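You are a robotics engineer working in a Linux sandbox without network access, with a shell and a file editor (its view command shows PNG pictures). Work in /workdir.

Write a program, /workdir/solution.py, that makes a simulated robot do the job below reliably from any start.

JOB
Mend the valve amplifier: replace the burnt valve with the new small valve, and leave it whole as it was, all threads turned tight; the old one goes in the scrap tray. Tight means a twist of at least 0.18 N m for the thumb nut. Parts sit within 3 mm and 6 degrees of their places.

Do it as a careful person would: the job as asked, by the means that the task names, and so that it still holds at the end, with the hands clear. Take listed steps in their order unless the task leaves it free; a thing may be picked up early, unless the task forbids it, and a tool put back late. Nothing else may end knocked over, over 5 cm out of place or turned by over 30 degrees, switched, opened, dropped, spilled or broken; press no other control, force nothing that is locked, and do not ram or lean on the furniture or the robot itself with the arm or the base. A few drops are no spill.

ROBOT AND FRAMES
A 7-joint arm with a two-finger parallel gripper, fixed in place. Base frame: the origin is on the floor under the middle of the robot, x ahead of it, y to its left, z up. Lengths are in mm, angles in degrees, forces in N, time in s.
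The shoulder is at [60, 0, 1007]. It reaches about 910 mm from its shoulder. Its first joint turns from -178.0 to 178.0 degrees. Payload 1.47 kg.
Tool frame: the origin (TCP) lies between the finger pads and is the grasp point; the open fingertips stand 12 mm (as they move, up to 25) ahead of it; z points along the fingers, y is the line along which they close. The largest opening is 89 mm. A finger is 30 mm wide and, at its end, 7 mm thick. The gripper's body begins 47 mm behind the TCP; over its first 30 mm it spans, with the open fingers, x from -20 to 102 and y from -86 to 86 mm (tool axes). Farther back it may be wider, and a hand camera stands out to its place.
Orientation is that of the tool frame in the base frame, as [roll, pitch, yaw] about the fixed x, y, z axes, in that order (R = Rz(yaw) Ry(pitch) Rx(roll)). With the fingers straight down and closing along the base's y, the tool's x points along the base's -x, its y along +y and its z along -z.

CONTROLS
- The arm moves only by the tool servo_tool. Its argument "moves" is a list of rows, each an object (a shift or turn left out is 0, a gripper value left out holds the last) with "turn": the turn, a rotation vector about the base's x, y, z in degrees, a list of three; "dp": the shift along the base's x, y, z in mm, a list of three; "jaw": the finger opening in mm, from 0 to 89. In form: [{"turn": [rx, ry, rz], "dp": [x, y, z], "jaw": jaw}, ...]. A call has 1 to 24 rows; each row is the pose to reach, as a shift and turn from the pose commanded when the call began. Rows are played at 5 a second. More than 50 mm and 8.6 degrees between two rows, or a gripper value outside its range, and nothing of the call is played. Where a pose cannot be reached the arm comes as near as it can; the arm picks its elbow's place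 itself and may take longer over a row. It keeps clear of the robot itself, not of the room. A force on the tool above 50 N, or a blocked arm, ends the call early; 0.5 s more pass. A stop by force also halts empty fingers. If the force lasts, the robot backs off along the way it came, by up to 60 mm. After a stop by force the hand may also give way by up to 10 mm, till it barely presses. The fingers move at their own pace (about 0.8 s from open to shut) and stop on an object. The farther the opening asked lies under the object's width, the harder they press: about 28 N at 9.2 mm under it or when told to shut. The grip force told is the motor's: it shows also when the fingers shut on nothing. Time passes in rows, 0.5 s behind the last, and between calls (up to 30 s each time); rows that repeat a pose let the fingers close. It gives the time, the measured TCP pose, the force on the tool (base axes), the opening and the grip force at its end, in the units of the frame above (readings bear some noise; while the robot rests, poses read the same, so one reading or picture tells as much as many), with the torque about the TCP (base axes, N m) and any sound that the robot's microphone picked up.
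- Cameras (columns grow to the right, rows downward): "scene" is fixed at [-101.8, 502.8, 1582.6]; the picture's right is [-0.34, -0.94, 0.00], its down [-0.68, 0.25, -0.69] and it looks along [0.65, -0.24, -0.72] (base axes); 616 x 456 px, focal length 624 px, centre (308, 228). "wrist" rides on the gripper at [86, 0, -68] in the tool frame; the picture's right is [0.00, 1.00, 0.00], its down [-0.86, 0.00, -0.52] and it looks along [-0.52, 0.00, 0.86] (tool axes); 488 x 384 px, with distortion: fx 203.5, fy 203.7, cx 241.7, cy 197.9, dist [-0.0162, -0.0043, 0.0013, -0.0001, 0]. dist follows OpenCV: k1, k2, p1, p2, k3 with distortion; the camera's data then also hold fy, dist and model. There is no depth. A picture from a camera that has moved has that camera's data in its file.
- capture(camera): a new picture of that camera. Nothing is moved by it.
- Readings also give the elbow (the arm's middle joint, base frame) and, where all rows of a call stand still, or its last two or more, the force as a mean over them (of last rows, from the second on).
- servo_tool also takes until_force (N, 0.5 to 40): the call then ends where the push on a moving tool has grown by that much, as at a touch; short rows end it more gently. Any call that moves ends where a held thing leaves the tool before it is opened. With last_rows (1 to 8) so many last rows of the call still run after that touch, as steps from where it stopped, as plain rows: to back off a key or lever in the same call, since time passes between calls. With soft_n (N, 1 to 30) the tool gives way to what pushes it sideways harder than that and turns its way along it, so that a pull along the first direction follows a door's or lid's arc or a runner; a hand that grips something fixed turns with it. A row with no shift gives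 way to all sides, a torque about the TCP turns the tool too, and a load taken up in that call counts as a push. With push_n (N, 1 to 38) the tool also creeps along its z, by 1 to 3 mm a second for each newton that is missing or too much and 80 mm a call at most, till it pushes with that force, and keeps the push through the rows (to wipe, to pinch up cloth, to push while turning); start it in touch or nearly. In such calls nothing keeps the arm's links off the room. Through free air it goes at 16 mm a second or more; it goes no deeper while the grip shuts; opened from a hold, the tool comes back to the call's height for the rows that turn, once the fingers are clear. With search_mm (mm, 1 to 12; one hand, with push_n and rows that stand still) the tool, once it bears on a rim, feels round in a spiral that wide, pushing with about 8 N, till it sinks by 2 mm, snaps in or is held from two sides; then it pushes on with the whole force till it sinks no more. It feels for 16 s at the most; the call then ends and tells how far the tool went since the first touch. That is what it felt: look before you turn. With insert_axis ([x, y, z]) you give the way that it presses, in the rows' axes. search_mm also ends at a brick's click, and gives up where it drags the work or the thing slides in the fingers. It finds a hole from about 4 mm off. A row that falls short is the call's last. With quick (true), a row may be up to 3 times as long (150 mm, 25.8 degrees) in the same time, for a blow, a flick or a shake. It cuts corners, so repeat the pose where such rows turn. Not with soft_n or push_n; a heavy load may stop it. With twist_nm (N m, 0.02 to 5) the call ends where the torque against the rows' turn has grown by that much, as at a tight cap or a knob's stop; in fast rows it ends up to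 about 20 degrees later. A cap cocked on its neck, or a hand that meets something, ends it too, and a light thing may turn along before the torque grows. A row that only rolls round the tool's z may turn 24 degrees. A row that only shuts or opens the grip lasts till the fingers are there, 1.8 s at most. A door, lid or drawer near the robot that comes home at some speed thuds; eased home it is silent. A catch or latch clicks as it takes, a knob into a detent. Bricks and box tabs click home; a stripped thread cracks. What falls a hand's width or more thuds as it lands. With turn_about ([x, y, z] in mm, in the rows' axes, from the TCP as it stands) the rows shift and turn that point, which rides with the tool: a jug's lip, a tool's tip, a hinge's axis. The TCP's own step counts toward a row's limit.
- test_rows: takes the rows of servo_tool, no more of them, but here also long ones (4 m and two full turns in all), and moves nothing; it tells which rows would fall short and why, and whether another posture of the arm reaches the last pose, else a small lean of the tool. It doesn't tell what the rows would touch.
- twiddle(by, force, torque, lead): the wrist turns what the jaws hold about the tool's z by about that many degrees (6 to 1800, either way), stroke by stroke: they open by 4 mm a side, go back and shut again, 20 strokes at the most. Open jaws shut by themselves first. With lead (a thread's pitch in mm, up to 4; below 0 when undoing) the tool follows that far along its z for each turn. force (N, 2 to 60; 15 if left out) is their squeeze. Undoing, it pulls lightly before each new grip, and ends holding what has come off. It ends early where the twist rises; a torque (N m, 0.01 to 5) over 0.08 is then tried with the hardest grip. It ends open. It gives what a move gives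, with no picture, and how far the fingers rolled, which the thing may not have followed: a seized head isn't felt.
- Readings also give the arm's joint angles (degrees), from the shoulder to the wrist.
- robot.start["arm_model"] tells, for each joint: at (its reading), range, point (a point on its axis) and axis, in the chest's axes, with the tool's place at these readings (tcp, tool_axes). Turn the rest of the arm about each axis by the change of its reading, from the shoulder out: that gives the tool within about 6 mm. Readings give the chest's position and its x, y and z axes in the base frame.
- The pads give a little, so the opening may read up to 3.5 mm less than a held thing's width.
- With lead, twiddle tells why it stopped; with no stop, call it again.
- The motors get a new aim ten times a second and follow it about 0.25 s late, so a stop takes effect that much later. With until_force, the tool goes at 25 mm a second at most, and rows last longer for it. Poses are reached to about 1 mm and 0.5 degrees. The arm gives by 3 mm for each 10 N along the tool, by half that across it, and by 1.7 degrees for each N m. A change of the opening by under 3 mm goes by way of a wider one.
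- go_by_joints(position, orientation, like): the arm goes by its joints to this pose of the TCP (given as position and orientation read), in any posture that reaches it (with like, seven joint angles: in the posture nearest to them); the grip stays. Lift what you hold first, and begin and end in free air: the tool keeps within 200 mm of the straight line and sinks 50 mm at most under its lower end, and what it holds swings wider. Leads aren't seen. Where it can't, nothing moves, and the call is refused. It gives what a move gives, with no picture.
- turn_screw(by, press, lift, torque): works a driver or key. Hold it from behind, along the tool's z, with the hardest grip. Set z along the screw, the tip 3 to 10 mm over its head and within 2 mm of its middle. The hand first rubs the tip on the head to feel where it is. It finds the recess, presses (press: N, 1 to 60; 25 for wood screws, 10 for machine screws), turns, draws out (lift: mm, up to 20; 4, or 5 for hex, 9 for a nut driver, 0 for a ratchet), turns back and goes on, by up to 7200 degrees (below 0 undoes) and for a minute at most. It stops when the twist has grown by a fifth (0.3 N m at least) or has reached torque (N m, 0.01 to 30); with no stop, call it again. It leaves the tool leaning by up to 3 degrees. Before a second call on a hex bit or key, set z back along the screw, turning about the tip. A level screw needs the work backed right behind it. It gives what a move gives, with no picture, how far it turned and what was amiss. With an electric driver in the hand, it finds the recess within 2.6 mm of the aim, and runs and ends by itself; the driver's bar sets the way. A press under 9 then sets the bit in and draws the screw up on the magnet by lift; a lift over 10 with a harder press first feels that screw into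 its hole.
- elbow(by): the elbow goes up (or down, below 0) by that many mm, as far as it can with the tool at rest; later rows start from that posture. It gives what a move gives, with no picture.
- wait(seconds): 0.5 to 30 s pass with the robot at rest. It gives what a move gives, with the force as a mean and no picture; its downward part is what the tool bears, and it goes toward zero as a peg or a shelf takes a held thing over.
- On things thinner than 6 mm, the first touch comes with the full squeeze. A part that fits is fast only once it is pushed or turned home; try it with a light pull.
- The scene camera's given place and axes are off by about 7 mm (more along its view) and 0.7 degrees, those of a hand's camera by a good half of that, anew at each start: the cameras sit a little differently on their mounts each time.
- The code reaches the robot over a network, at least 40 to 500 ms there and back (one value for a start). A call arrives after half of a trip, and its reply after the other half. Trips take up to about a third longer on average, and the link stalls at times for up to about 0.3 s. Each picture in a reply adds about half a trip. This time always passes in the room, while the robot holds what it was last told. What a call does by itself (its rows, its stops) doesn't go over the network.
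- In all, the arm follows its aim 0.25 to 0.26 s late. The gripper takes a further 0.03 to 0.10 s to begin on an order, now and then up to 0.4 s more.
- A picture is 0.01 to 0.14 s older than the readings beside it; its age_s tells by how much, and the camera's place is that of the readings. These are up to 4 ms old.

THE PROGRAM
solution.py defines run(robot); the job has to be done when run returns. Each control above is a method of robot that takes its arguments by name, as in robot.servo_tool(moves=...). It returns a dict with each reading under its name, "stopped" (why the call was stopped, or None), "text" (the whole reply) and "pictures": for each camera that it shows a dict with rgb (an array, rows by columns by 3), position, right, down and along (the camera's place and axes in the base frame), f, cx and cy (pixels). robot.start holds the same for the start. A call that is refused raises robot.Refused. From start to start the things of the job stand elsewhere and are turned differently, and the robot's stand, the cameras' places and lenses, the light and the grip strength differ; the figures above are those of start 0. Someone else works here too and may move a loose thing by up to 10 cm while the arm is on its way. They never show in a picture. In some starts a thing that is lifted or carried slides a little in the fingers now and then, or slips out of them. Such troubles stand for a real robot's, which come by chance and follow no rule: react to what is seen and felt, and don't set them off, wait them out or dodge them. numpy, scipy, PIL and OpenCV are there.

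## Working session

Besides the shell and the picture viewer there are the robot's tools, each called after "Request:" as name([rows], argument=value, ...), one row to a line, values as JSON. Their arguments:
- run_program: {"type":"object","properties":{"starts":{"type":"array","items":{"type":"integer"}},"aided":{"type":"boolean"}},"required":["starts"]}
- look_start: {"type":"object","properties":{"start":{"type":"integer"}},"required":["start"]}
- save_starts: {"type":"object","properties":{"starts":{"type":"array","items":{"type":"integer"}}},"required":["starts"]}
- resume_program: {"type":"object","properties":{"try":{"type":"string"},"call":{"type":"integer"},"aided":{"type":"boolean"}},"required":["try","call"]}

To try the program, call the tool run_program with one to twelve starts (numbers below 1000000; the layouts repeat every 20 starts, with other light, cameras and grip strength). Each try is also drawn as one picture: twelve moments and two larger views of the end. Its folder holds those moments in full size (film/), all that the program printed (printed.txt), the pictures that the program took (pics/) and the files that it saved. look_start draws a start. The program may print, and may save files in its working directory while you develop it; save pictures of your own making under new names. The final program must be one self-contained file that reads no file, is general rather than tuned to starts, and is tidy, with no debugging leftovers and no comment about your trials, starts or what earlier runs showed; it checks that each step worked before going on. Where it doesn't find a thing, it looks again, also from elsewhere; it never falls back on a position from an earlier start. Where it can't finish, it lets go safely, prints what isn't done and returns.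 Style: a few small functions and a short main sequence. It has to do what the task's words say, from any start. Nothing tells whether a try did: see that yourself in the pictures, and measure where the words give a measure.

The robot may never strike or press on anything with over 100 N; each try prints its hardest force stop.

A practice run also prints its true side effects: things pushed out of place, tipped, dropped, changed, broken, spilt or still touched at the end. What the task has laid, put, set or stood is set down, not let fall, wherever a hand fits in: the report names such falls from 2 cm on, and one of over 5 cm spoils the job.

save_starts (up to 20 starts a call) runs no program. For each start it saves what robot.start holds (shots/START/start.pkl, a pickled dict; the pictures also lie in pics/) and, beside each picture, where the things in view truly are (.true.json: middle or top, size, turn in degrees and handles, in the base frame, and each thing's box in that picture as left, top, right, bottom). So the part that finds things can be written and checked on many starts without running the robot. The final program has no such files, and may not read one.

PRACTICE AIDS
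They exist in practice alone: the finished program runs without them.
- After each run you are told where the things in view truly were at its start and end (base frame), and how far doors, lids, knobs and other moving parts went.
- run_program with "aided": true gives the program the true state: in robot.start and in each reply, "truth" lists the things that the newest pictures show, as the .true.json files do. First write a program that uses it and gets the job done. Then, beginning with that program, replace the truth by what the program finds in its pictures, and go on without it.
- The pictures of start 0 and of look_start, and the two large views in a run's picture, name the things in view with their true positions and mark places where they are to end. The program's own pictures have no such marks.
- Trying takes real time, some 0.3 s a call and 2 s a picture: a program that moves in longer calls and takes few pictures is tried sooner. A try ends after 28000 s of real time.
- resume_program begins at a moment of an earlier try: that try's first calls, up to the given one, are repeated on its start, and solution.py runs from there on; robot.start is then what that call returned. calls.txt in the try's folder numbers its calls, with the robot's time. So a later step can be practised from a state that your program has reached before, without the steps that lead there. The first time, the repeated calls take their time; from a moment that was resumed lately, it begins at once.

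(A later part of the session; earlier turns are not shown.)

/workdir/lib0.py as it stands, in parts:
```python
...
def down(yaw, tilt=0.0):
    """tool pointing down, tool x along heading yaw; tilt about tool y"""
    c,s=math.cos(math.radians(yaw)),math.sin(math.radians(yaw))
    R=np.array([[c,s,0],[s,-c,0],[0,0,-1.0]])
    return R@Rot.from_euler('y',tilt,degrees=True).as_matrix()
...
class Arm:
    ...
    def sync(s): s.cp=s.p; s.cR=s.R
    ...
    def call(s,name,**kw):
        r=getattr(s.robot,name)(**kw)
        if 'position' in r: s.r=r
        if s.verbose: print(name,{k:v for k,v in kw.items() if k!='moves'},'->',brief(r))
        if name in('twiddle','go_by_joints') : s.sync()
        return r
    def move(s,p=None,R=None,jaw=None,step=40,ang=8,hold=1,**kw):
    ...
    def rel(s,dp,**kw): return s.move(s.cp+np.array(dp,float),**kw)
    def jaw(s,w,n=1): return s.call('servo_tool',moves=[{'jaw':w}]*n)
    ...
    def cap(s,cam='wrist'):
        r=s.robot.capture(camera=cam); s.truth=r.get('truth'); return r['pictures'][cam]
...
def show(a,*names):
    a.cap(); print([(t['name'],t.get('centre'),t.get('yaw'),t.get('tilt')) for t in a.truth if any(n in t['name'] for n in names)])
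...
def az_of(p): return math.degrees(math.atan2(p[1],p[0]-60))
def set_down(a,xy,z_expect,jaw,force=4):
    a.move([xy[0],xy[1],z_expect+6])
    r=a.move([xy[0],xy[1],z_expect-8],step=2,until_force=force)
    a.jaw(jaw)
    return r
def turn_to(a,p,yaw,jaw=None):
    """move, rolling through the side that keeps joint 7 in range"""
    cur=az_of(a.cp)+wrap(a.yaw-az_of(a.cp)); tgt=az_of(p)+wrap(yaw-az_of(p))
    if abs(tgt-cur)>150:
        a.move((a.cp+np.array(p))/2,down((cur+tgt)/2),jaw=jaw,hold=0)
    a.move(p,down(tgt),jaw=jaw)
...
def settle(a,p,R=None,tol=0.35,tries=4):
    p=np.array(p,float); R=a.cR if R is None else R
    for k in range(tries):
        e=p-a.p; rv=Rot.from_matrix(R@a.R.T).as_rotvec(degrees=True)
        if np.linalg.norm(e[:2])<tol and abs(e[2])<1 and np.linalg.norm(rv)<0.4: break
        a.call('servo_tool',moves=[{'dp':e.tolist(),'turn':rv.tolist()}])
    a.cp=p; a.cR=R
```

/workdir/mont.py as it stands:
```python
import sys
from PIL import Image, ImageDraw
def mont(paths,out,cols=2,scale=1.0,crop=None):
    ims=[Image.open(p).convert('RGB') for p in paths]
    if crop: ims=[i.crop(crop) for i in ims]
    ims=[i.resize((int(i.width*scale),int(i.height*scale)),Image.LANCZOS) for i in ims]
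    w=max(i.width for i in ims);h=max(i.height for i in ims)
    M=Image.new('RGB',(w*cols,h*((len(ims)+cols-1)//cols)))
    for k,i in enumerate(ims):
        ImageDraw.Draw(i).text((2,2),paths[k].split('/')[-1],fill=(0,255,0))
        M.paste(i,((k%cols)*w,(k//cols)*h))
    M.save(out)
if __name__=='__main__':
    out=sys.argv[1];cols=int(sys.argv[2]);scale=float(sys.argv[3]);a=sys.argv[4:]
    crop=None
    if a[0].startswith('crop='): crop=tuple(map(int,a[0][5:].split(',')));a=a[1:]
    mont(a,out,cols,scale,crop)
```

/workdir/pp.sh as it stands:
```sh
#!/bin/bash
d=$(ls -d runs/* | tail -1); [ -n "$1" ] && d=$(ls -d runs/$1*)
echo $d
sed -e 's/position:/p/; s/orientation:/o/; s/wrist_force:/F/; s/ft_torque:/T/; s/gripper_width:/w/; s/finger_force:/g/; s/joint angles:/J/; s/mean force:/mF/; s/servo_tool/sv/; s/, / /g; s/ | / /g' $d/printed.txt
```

View /workdir/view/a.png

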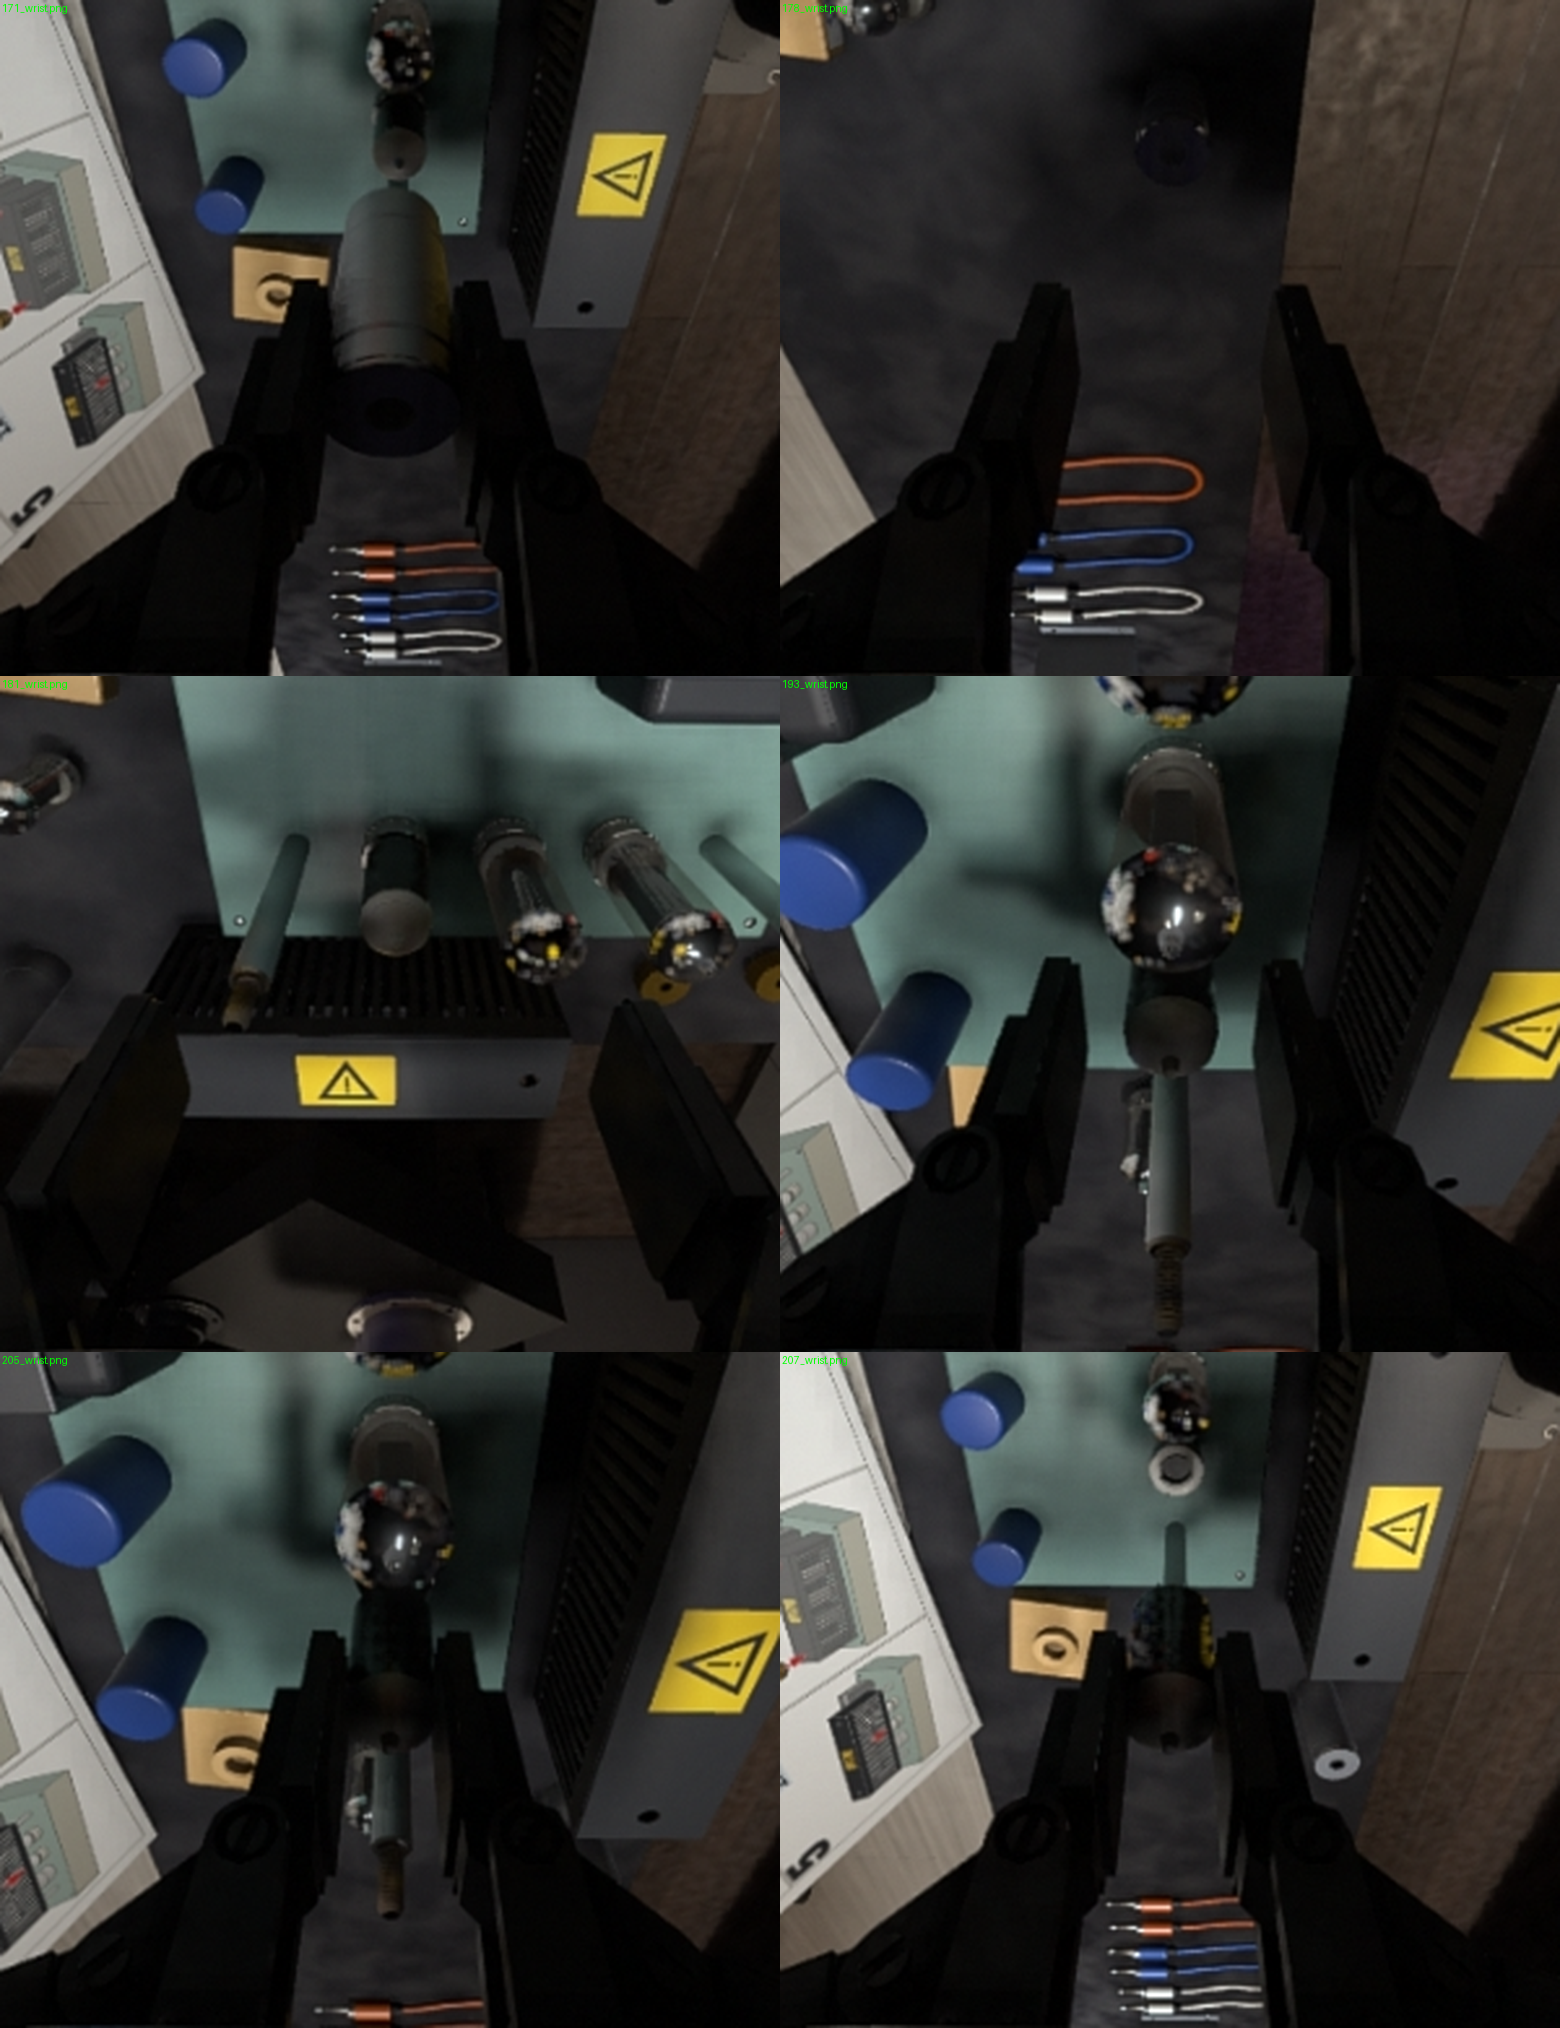

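Request:
resume_program(try="runs/011_start0", call=169, aided=true)

```text
start 0: the program crashed; ended at 318 s after 1 calls; force stops 0; side effects: va burnt is still touched; picture: runs/012_start0/film.png
truly, at the start (base frame, mm): valve amplifier middle [506.0, 400.0, 819.0], turned -46.0 degrees; valve cage middle [485.0, 380.0, 838.0], turned -46.0 degrees; tall valve middle [485.0, 380.0, 838.0], turned -46.0 degrees; tall valve middle [513.0, 352.0, 838.0], turned -46.0 degrees; small valve middle [365.0, 520.0, 777.0], turned -57.0 degrees; shield can middle [458.0, 409.0, 833.0], turned -46.0 degrees; thumb nut middle [432.0, 435.0, 884.0], turned -46.0 degrees; thumb nut middle [538.0, 326.0, 884.0], turned -46.0 degrees; scrap top [749.0, 307.0, 754.0], turned -53.0 degrees
truly, at the end (base frame, mm): valve amplifier middle [505.0, 400.0, 819.0], turned -46.0 degrees; valve cage middle [374.0, 356.0, 788.0], turned -46.0 degrees; tall valve middle [485.0, 380.0, 838.0], turned -46.0 degrees; tall valve middle [513.0, 352.0, 838.0], turned -46.0 degrees; small valve middle [365.0, 520.0, 777.0], turned -57.0 degrees; shield can middle [251.0, 475.0, 782.0], turned -46.0 degrees; thumb nut middle [485.0, 239.0, 758.0], turned -15.0 degrees; thumb nut middle [528.0, 198.0, 758.0], turned -5.0 degrees; burnt valve middle [667.0, 334.0, 935.0], turned -46.0 degrees; scrap top [749.0, 307.0, 754.0], turned -53.0 degrees; scrap tray middle [749.0, 307.0, 764.0], turned -53.0 degrees; amplifier leaflet middle [625.0, 611.0, 883.0], turned -40.0 degrees; ink pad middle [944.0, 343.0, 758.0], turned -45.0 degrees; valve holder middle [416.0, 560.0, 762.0], turned -54.0 degrees
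  move to [749. 307. 965.] jaw None
servo_tool {} -> t: 317.4 | position: [666.4, 335.0, 964.6] | orientation: [-179.9, -0.4, -45.8] | wrist_force: [1.4, 0.3, 0.4] | ft_torque: [0.02, -0.05, 0.03] | gripper_width: 20.8 | finger_force: 27.8 | joint angles: [28.7, 62.7, 1.9, 20.7, -2.1, 96.4, 75.1] | out of reach, approached as far as the arm can: row 6 (row 6: the arm is stretched; short by 12.0 mm and 0.0 degrees)
Traceback (most recent call last):
  File "solution.py", line 114, in run
    a.move([749,307,965]); set_down(a,[749,307],812,40); a.move([749,307,930]); show(a,'burnt')
    ~~~~~~^^^^^^^^^^^^^^^
  File "solution.py", line 60, in move
    if not kw: raise Fail('move')
               ^^^^^^^^^^^^^^^^^^
<run_path>.Fail: move
```

```bash
cd /workdir; ./pp.sh | sed 's/J \[[^]]*\]//' | head -16;  python3 mont.py view/a.png 2 1.7 $(ls runs/012_start0/pics/*wrist.png | tail -6 ); tail -1 runs/012_start0/calls.txt
```

```text
runs/012_start0
  move to [749. 307. 965.] jaw None
sv {} -> t: 317.4 p [666.4 335.0 964.6] o [-179.9 -0.4 -45.8] F [1.4 0.3 0.4] T [0.02 -0.05 0.03] w 20.8 g 27.8  out of reach approached as far as the arm can: row 6 (row 6: the arm is stretched; short by 12.0 mm and 0.0 degrees)
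Traceback (most recent call last):
  File "solution.py" line 114 in run
    a.move([749,307,965]); set_down(a,[749,307],812,40); a.move([749,307,930]); show(a,'burnt')
    ~~~~~~^^^^^^^^^^^^^^^
  File "solution.py" line 60 in move
    if not kw: raise Fail('move')
               ^^^^^^^^^^^^^^^^^^
<run_path>.Fail: move
170 317.4 s servo_tool
```

View /workdir/view/a.png

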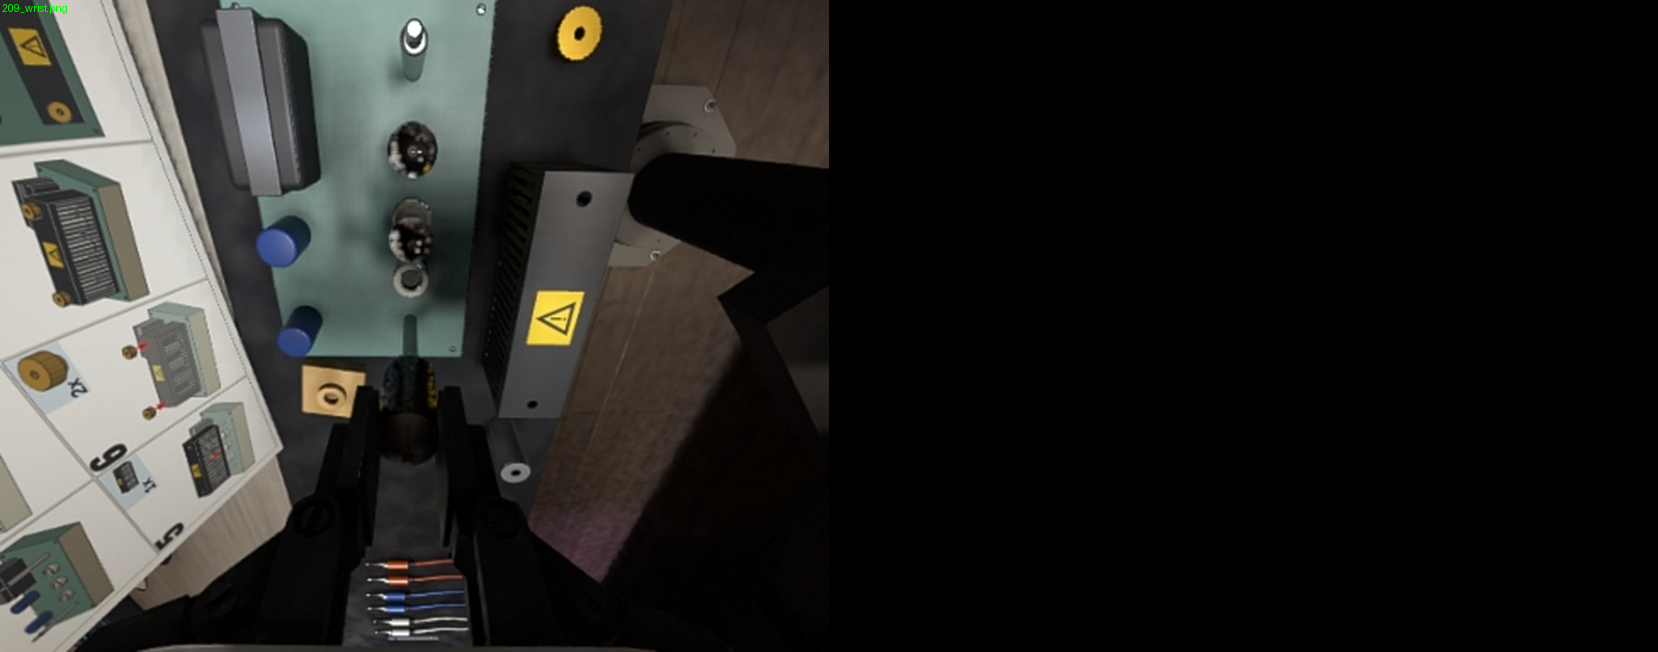

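```bash
cd /workdir; cat lib0.py > solution.py; cat >> solution.py <<'EOF'
def lean(p,yaw,t):
    az=math.radians(az_of(p)); ax=np.array([math.sin(az),-math.cos(az),0])
    return Rot.from_rotvec(ax*t,degrees=True).as_matrix()@down(yaw)
def run(robot):
    a=Arm(robot)
    S=np.array([457.4,409.1])
    T=[725,297]
    a.move([660,280,930],lean(T,-46,10))
    a.move([*T,850]); set_down(a,T,812,40); a.move([*T,850]); show(a,'burnt')
    a.move([660,280,930])
    # socket close-ups: camera straight above, and oblique from the front
    turn_to(a,[*S,990],44,jaw=89)
    n=np.array([math.cos(math.radians(44)),math.sin(math.radians(44)),0])
    p=np.array([*S,0])-n*86+[0,0,850]
    a.move([p[0],p[1],990]); a.move([p[0],p[1],865]); a.cap()
    a.move([p[0],p[1],960])
    turn_to(a,[*S,960],-46)
    a.move([*S,862]); a.cap()
    a.move([*S,960])
    turn_to(a,[*S,960],134)
    a.move([*S,862]); a.cap()
    a.move([*S,960])
    V=np.array([365,520.])
    a.move([*V,960])
    for yaw in (134,179):
        a.move([*V,850],down(yaw)) 
        a.move([*V,790]); a.cap(); a.move([*V,850])
EOF
```

```text
(no output)
```

Request:
resume_program(try="runs/011_start0", call=169, aided=true)

```text
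start 0: the program ran to its end; ended at 366 s after 31 calls; force stops 0; side effects: none; picture: runs/013_start0/film.png
truly, at the start (base frame, mm): valve amplifier middle [506.0, 400.0, 819.0], turned -46.0 degrees; valve cage middle [485.0, 380.0, 838.0], turned -46.0 degrees; tall valve middle [485.0, 380.0, 838.0], turned -46.0 degrees; tall valve middle [513.0, 352.0, 838.0], turned -46.0 degrees; small valve middle [365.0, 520.0, 777.0], turned -57.0 degrees; shield can middle [458.0, 409.0, 833.0], turned -46.0 degrees; thumb nut middle [432.0, 435.0, 884.0], turned -46.0 degrees; thumb nut middle [538.0, 326.0, 884.0], turned -46.0 degrees; scrap top [749.0, 307.0, 754.0], turned -53.0 degrees
truly, at the end (base frame, mm): valve amplifier middle [505.0, 400.0, 819.0], turned -46.0 degrees; valve cage middle [374.0, 356.0, 788.0], turned -46.0 degrees; tall valve middle [485.0, 380.0, 838.0], turned -46.0 degrees; tall valve middle [513.0, 352.0, 838.0], turned -46.0 degrees; small valve middle [365.0, 520.0, 777.0], turned -57.0 degrees; shield can middle [251.0, 475.0, 782.0], turned -46.0 degrees; thumb nut middle [485.0, 239.0, 758.0], turned -15.0 degrees; thumb nut middle [528.0, 198.0, 758.0], turned -5.0 degrees; valve holder middle [416.0, 560.0, 762.0], turned -54.0 degrees; amplifier leaflet middle [625.0, 611.0, 883.0], turned -40.0 degrees; scrap tray middle [750.0, 307.0, 764.0], turned -53.0 degrees
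truly, parts that move: white disc case lid turns from 0 (shut) to 170 (open) degrees: -0 at the start, -0 to -0 on the way, -0 at the end; black disc case lid turns from 0 (shut) to 170 (open) degrees: -0 at the start, -0 to -0 on the way, -0 at the end
_width: 88.8 | finger_force: 0.0 | joint angles: [17.0, 29.1, 33.8, 100.9, -19.0, 55.5, -75.6]
  move to [457.4 409.1 960. ] jaw None
servo_tool {} -> t: 353.6 | position: [457.0, 407.7, 959.7] | orientation: [179.7, -0.1, 133.8] | wrist_force: [0.9, -0.4, -0.4] | ft_torque: [0.02, 0.02, 0.03] | gripper_width: 88.8 | finger_force: 0.0 | joint angles: [15.6, 22.8, 36.4, 93.2, -14.2, 68.4, -78.8]
  move to [365. 520. 960.] jaw None
servo_tool {} -> t: 355.4 | position: [362.5, 519.2, 959.4] | orientation: [179.8, -0.1, 133.9] | wrist_force: [-1.0, -0.2, -0.1] | ft_torque: [0.02, 0.02, -0.02] | gripper_width: 88.8 | finger_force: 0.2 | joint angles: [31.7, 30.6, 37.6, 83.2, -19.0, 72.4, -62.8]
  move to [365. 520. 850.] jaw None
servo_tool {} -> t: 356.9 | position: [364.1, 521.9, 848.8] | orientation: [179.8, -0.1, 133.9] | wrist_force: [0.3, 0.1, 0.9] | ft_torque: [-0.02, 0.0, -0.03] | gripper_width: 88.8 | finger_force: 0.0 | joint angles: [32.7, 37.4, 34.3, 91.5, -23.7, 58.3, -59.8]
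  move to [365. 520. 790.] jaw None
servo_tool {} -> t: 358.3 | position: [365.3, 520.6, 789.6] | orientation: [179.8, -0.1, 133.9] | wrist_force: [-0.4, 0.6, 0.0] | ft_torque: [0.01, -0.02, 0.0] | gripper_width: 88.8 | finger_force: 0.1 | joint angles: [34.0, 42.4, 31.7, 93.5, -26.8, 51.6, -58.0]
  move to [365. 520. 850.] jaw None
servo_tool {} -> t: 360.1 | position: [363.8, 521.7, 849.3] | orientation: [179.7, -0.1, 133.9] | wrist_force: [0.5, 0.2, -0.6] | ft_torque: [-0.01, 0.0, -0.03] | gripper_width: 88.8 | finger_force: 0.1 | joint angles: [32.7, 37.2, 34.3, 91.6, -23.6, 58.2, -59.8]
  move to [365. 520. 850.] jaw None
servo_tool {} -> t: 362.3 | position: [364.5, 520.7, 850.5] | orientation: [179.8, 0.0, 179.2] | wrist_force: [1.3, -0.3, -0.1] | ft_torque: [-0.01, -0.02, -0.01] | gripper_width: 88.8 | finger_force: 0.0 | joint angles: [26.0, 40.7, 43.8, 90.9, -31.0, 60.9, -101.0]
  move to [365. 520. 790.] jaw None
servo_tool {} -> t: 363.8 | position: [364.0, 520.4, 788.5] | orientation: [179.9, 0.0, 179.1] | wrist_force: [-0.1, -0.7, -0.3] | ft_torque: [-0.02, 0.0, -0.01] | gripper_width: 88.8 | finger_force: 0.0 | joint angles: [27.8, 45.9, 40.3, 92.8, -34.7, 54.4, -98.7]
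  move to [365. 520. 850.] jaw None
servo_tool {} -> t: 365.6 | position: [364.3, 519.4, 849.1] | orientation: [179.8, 0.0, 179.1] | wrist_force: [-0.3, 0.3, 1.6] | ft_torque: [0.0, 0.04, 0.01] | gripper_width: 88.8 | finger_force: 0.0 | joint angles: [25.9, 40.5, 43.6, 91.5, -30.8, 60.5, -101.0]
```

```bash
cd /workdir; ./pp.sh | sed 's/J \[[^]]*\]//' | head -16;  python3 mont.py view/a.png 2 1.7 $(ls runs/013_start0/pics/*wrist.png | tail -6 ); tail -1 runs/013_start0/calls.txt
```

```text
runs/013_start0
  move to [660. 280. 930.] jaw None
sv {} -> t: 317.6 p [661.1 278.6 930.4] o [-170.3 -3.5 -46.3] F [0.9 0.6 0.3] T [0.02 0.0 -0.02] w 20.8 g 28.7 
  move to [725. 297. 850.] jaw None
sv {} -> t: 319.3 p [725.9 296.8 852.2] o [-170.3 -3.5 -46.2] F [0.0 0.1 0.4] T [0.04 -0.02 0.03] w 20.8 g 28.2 
  move to [725. 297. 818.] jaw None
sv {} -> t: 320.7 p [726.7 295.8 820.2] o [-170.3 -3.5 -46.2] F [0.0 0.0 0.4] T [0.01 0.01 -0.03] w 20.8 g 27.6 
  move to [725. 297. 804.] jaw None
sv {'until_force': 4} -> t: 322.7 p [725.2 296.7 811.1] o [-170.3 -3.5 -46.2] F [0.2 0.1 1.4] T [0.0 -0.05 0.02] w 20.8 g 27.4  stopped in row 6: the force on the tool changed by as much as was asked; the commanded pose now lies on the row's line as far along as the tool got
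sv {} -> t: 324.1 p [725.2 296.7 811.0] o [-170.3 -3.5 -46.2] F [-1.0 0.2 0.3] mF [-0.13 0.05 0.09] T [-0.01 0.0 0.03] w 39.4 g 0.0 
  move to [725. 297. 850.] jaw None
sv {} -> t: 325.5 p [725.5 297.8 848.5] o [-170.3 -3.5 -46.2] F [0.3 -0.1 0.5] T [-0.01 -0.03 0.0] w 39.4 g 0.1 
[('burnt valve' [734.0 301.0 781.0] -46.0 0)]
  move to [660. 280. 930.] jaw None
sv {} -> t: 327.5 p [659.9 280.5 929.5] o [-170.2 -3.6 -46.2] F [0.0 0.5 0.6] T [0.01 0.05 0.0] w 39.4 g 0.0 
  move to [457.4 409.1 990. ] jaw 89
200 365.6 s servo_tool
```

View /workdir/view/a.png

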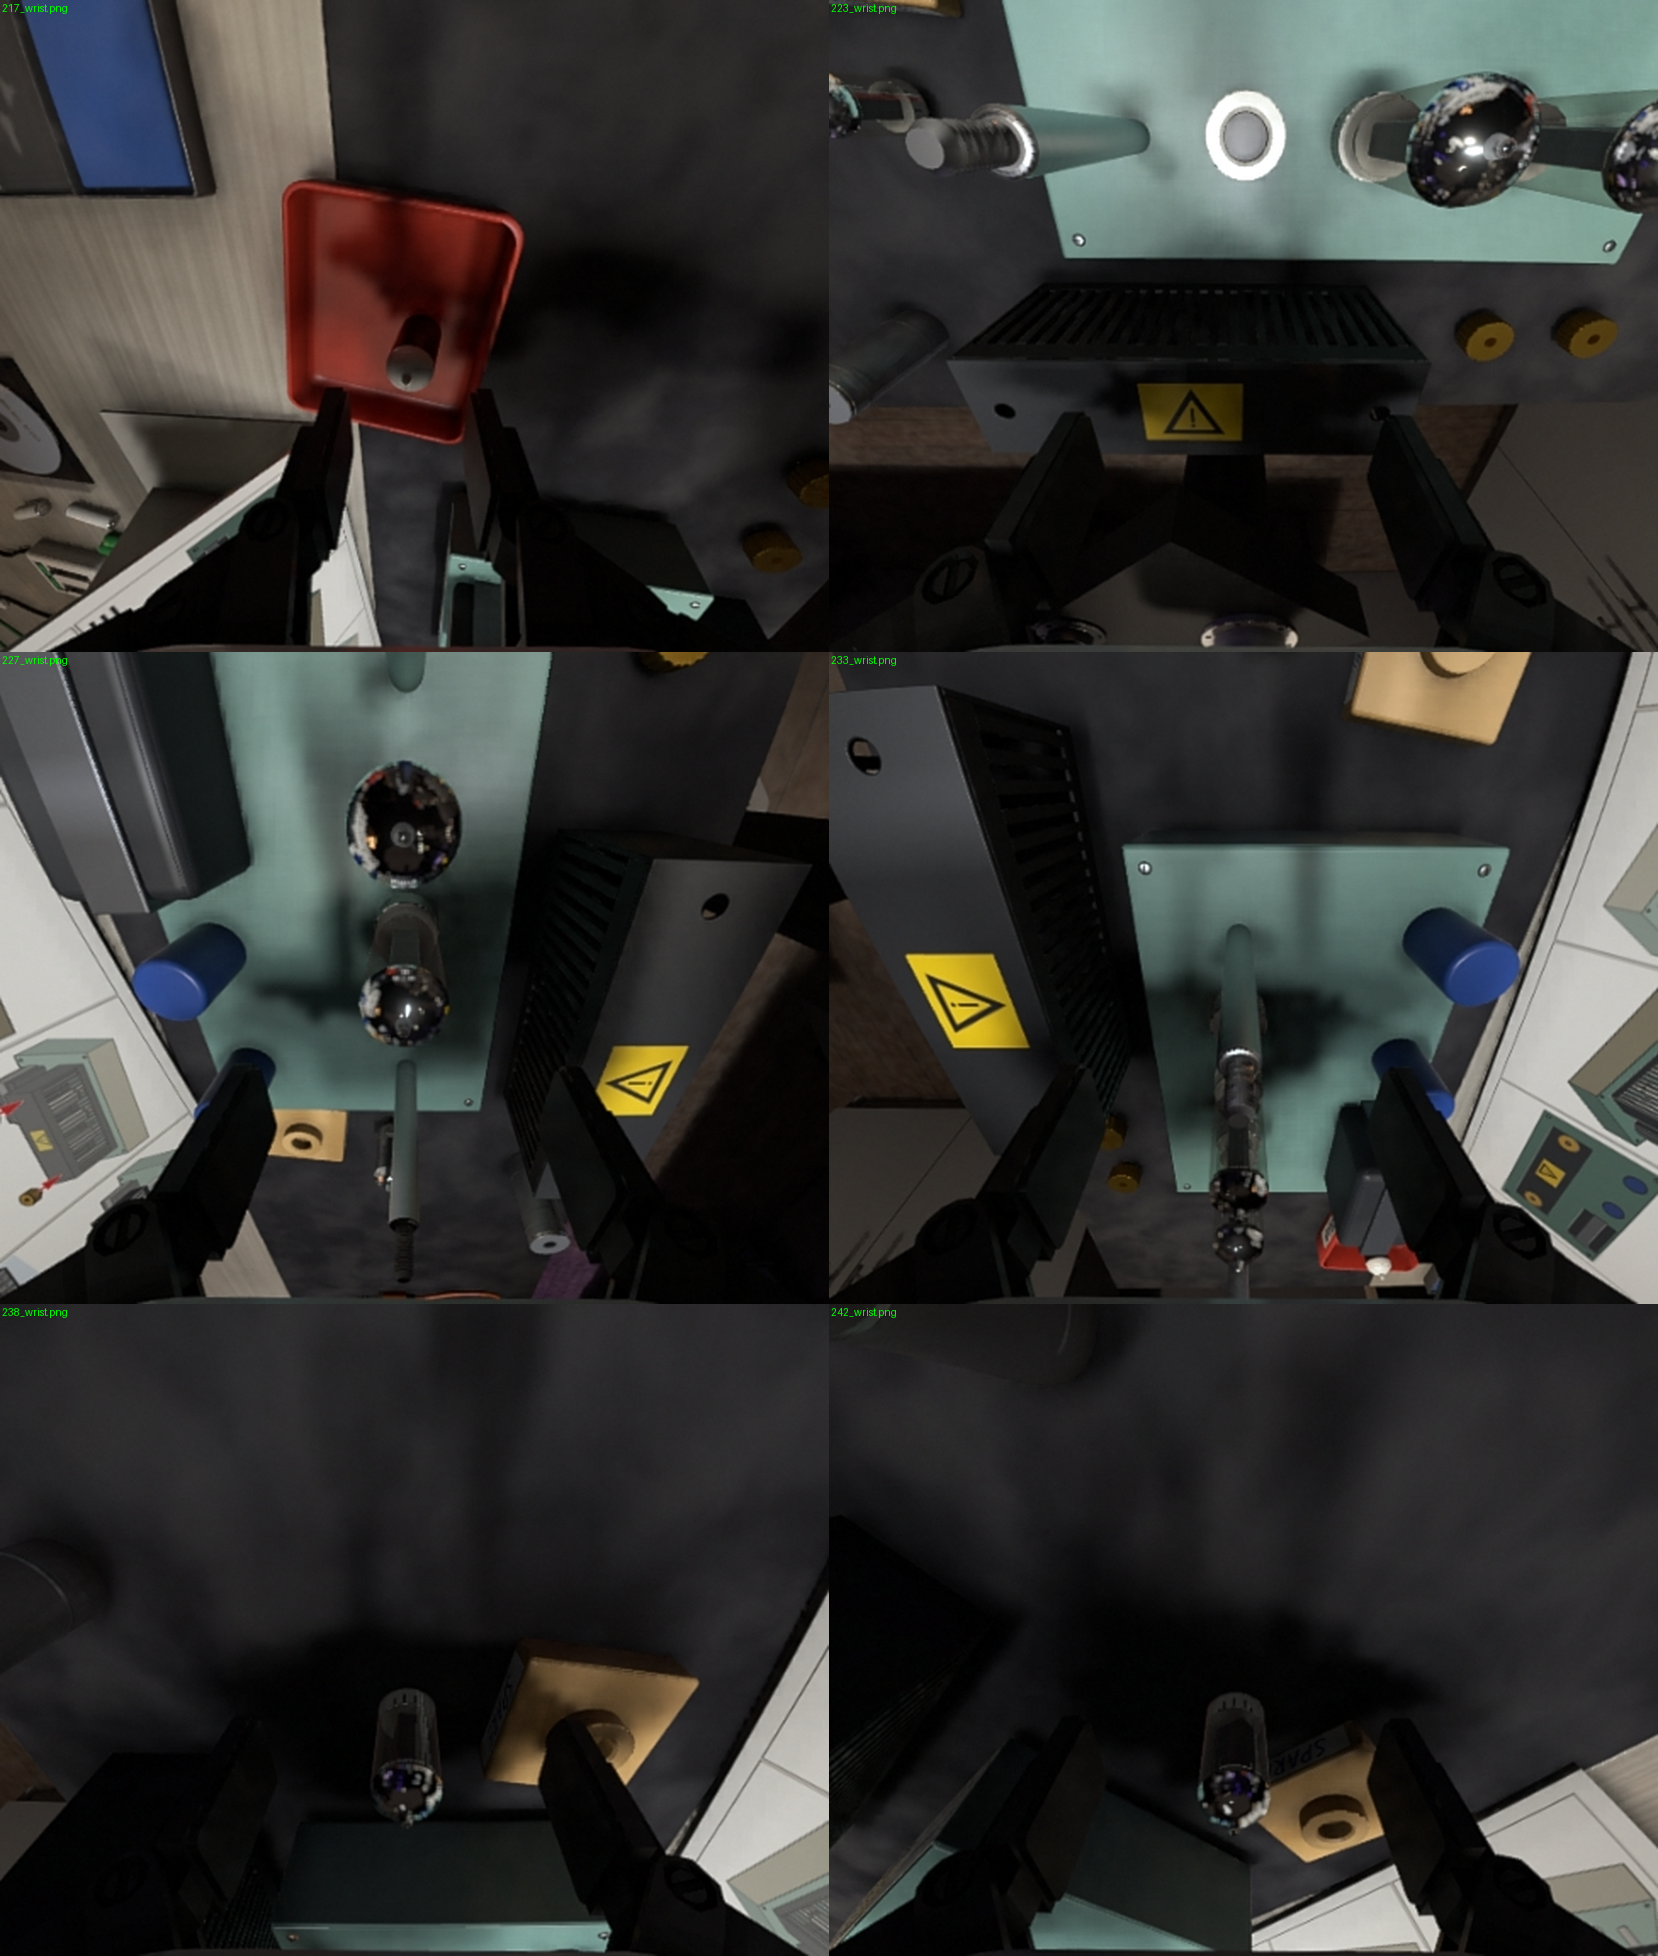

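```bash
cd /workdir; cat lib0.py > solution.py; cat >> solution.py <<'EOF'
def run(robot):
    a=Arm(robot)
    S=np.array([457.4,409.1]); V=np.array([365,520.])
    a.move([*V,850],down(134),jaw=40); settle(a,[*V,850],tol=0.6,tries=2)
    a.move([*V,807],step=15); a.jaw(8,2); a.call('wait',seconds=0.5)
    a.move([*V,960],step=20); show(a,'small')
    a.move([*S,960]); settle(a,[*S,960],tol=0.6,tries=2); a.move([*S,880],step=20); settle(a,[*S,880],tol=0.6,tries=2); show(a,'small')
    for k in range(14):
        r=a.rel([0,0,-2],step=1,hold=2,until_force=20)
        if r['stopped'] or r['wrist_force'][2]>20: break
    show(a,'small','amp')
    a.sync(); a.rel([0,0,4],hold=2)
    a.rel([0,0,-4],hold=2)
    a.jaw(40); a.move([*S,960]); show(a,'small')
    C=np.array([250.7,475.])
    a.move([*C,960],jaw=48); a.move([*C,816]); a.jaw(16,2); a.move([*C,965]); show(a,'can')
    a.move([*S,965]); settle(a,[*S,965],tol=0.6,tries=2); a.move([*S,930]); settle(a,[*S,930],tol=0.6,tries=2); show(a,'can')
    r=a.move([*S,880],step=5,until_force=5)
    for k in range(14):
        r=a.rel([0,0,-2],step=1,hold=2,until_force=20)
        if r['stopped'] or r['wrist_force'][2]>20: break
    show(a,'can','amp')
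    a.sync(); a.rel([0,0,2],hold=2)
    a.jaw(48); a.move([*S,960]); show(a,'can')
EOF
```

```text
(no output)
```

Request:
resume_program(try="runs/013_start0", call=200, aided=true)

```text
start 0: the program ran to its end; ended at 457 s after 62 calls; force stops 0; side effects: none; picture: runs/014_start0/film.png
truly, at the start (base frame, mm): valve amplifier middle [506.0, 400.0, 819.0], turned -46.0 degrees; valve cage middle [485.0, 380.0, 838.0], turned -46.0 degrees; tall valve middle [485.0, 380.0, 838.0], turned -46.0 degrees; tall valve middle [513.0, 352.0, 838.0], turned -46.0 degrees; small valve middle [365.0, 520.0, 777.0], turned -57.0 degrees; shield can middle [458.0, 409.0, 833.0], turned -46.0 degrees; thumb nut middle [432.0, 435.0, 884.0], turned -46.0 degrees; thumb nut middle [538.0, 326.0, 884.0], turned -46.0 degrees; scrap top [749.0, 307.0, 754.0], turned -53.0 degrees
truly, at the end (base frame, mm): valve amplifier middle [505.0, 400.0, 819.0], turned -46.0 degrees; valve cage middle [374.0, 356.0, 788.0], turned -46.0 degrees; tall valve middle [485.0, 380.0, 838.0], turned -46.0 degrees; tall valve middle [513.0, 352.0, 838.0], turned -46.0 degrees; small valve middle [458.0, 409.0, 832.0], turned -57.0 degrees; shield can middle [458.0, 409.0, 833.0], turned -46.0 degrees; thumb nut middle [485.0, 239.0, 758.0], turned -15.0 degrees; thumb nut middle [528.0, 198.0, 758.0], turned -5.0 degrees; valve holder middle [416.0, 560.0, 762.0], turned -54.0 degrees; amplifier leaflet middle [625.0, 611.0, 883.0], turned -40.0 degrees; scrap tray middle [750.0, 307.0, 764.0], turned -53.0 degrees
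truly, parts that move: white disc case lid turns from 0 (shut) to 170 (open) degrees: -0 at the start, -0 to -0 on the way, -0 at the end
tion: [456.5, 409.3, 859.5] | orientation: [-179.6, 0.0, 134.1] | wrist_force: [1.6, 2.6, 1.2] | mean force: [1.32, 2.22, 1.29] | ft_torque: [0.13, -0.07, -0.01] | gripper_width: 28.3 | finger_force: 27.7 | joint angles: [17.4, 29.9, 33.6, 100.3, -19.3, 56.1, -75.6]
  move to [457.4 409.1 856. ] jaw None
servo_tool {'until_force': 20} -> t: 448.1 | position: [456.6, 409.7, 857.2] | orientation: [-179.6, 0.0, 134.1] | wrist_force: [1.5, 1.9, 1.9] | mean force: [1.21, 2.53, 1.11] | ft_torque: [0.13, -0.1, 0.01] | gripper_width: 28.3 | finger_force: 27.8 | joint angles: [17.4, 30.1, 33.5, 100.4, -19.5, 55.8, -75.5]
  move to [457.4 409.1 854. ] jaw None
servo_tool {'until_force': 20} -> t: 449.6 | position: [456.5, 409.8, 854.8] | orientation: [-179.5, -0.1, 134.2] | wrist_force: [0.4, 2.6, 0.7] | mean force: [0.19, 3.03, 1.37] | ft_torque: [0.2, 0.02, 0.01] | gripper_width: 28.3 | finger_force: 28.0 | joint angles: [17.5, 30.4, 33.4, 100.3, -19.5, 55.7, -75.6]
  move to [457.4 409.1 852. ] jaw None
servo_tool {'until_force': 20} -> t: 451.2 | position: [456.5, 410.2, 853.7] | orientation: [-179.7, -0.1, 134.2] | wrist_force: [-1.2, 2.3, 2.1] | mean force: [-0.34, 2.68, 2.24] | ft_torque: [0.17, -0.11, 0.01] | gripper_width: 28.3 | finger_force: 27.8 | joint angles: [17.5, 30.4, 33.4, 100.5, -19.7, 55.3, -75.4] | heard: snap
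[('valve amplifier', [505.0, 400.0, 819.0], -46.0, 0), ('shield can', [458.0, 409.0, 833.0], -46.0, 0), ('amplifier leaflet', [625.0, 611.0, 883.0], -40.0, 0)]
  move to [456.5 410.2 855.7] jaw None
servo_tool {} -> t: 453.1 | position: [456.5, 410.1, 853.7] | orientation: [-179.8, -0.1, 134.2] | wrist_force: [2.3, 5.4, -1.9] | mean force: [1.81, 5.73, -1.69] | ft_torque: [0.22, -0.14, 0.02] | gripper_width: 28.3 | finger_force: 28.2 | joint angles: [17.4, 30.3, 33.4, 100.7, -19.7, 55.2, -75.5]
servo_tool {} -> t: 454.9 | position: [456.4, 410.1, 853.7] | orientation: [-179.8, -0.1, 134.2] | wrist_force: [-1.1, -0.1, -0.5] | mean force: [0.1, 0.27, -0.13] | ft_torque: [-0.01, 0.02, -0.01] | gripper_width: 48.2 | finger_force: 0.0 | joint angles: [17.5, 30.3, 33.4, 100.7, -19.7, 55.1, -75.4]
  move to [457.4 409.1 960. ] jaw None
servo_tool {} -> t: 456.5 | position: [457.6, 407.1, 959.7] | orientation: [-179.4, -0.3, 134.1] | wrist_force: [0.3, 0.4, 1.1] | ft_torque: [-0.01, -0.02, 0.01] | gripper_width: 48.2 | finger_force: 0.1 | joint angles: [16.0, 23.7, 36.2, 91.9, -14.3, 69.8, -79.2]
[('shield can', [458.0, 409.0, 833.0], -46.0, 0)]
```

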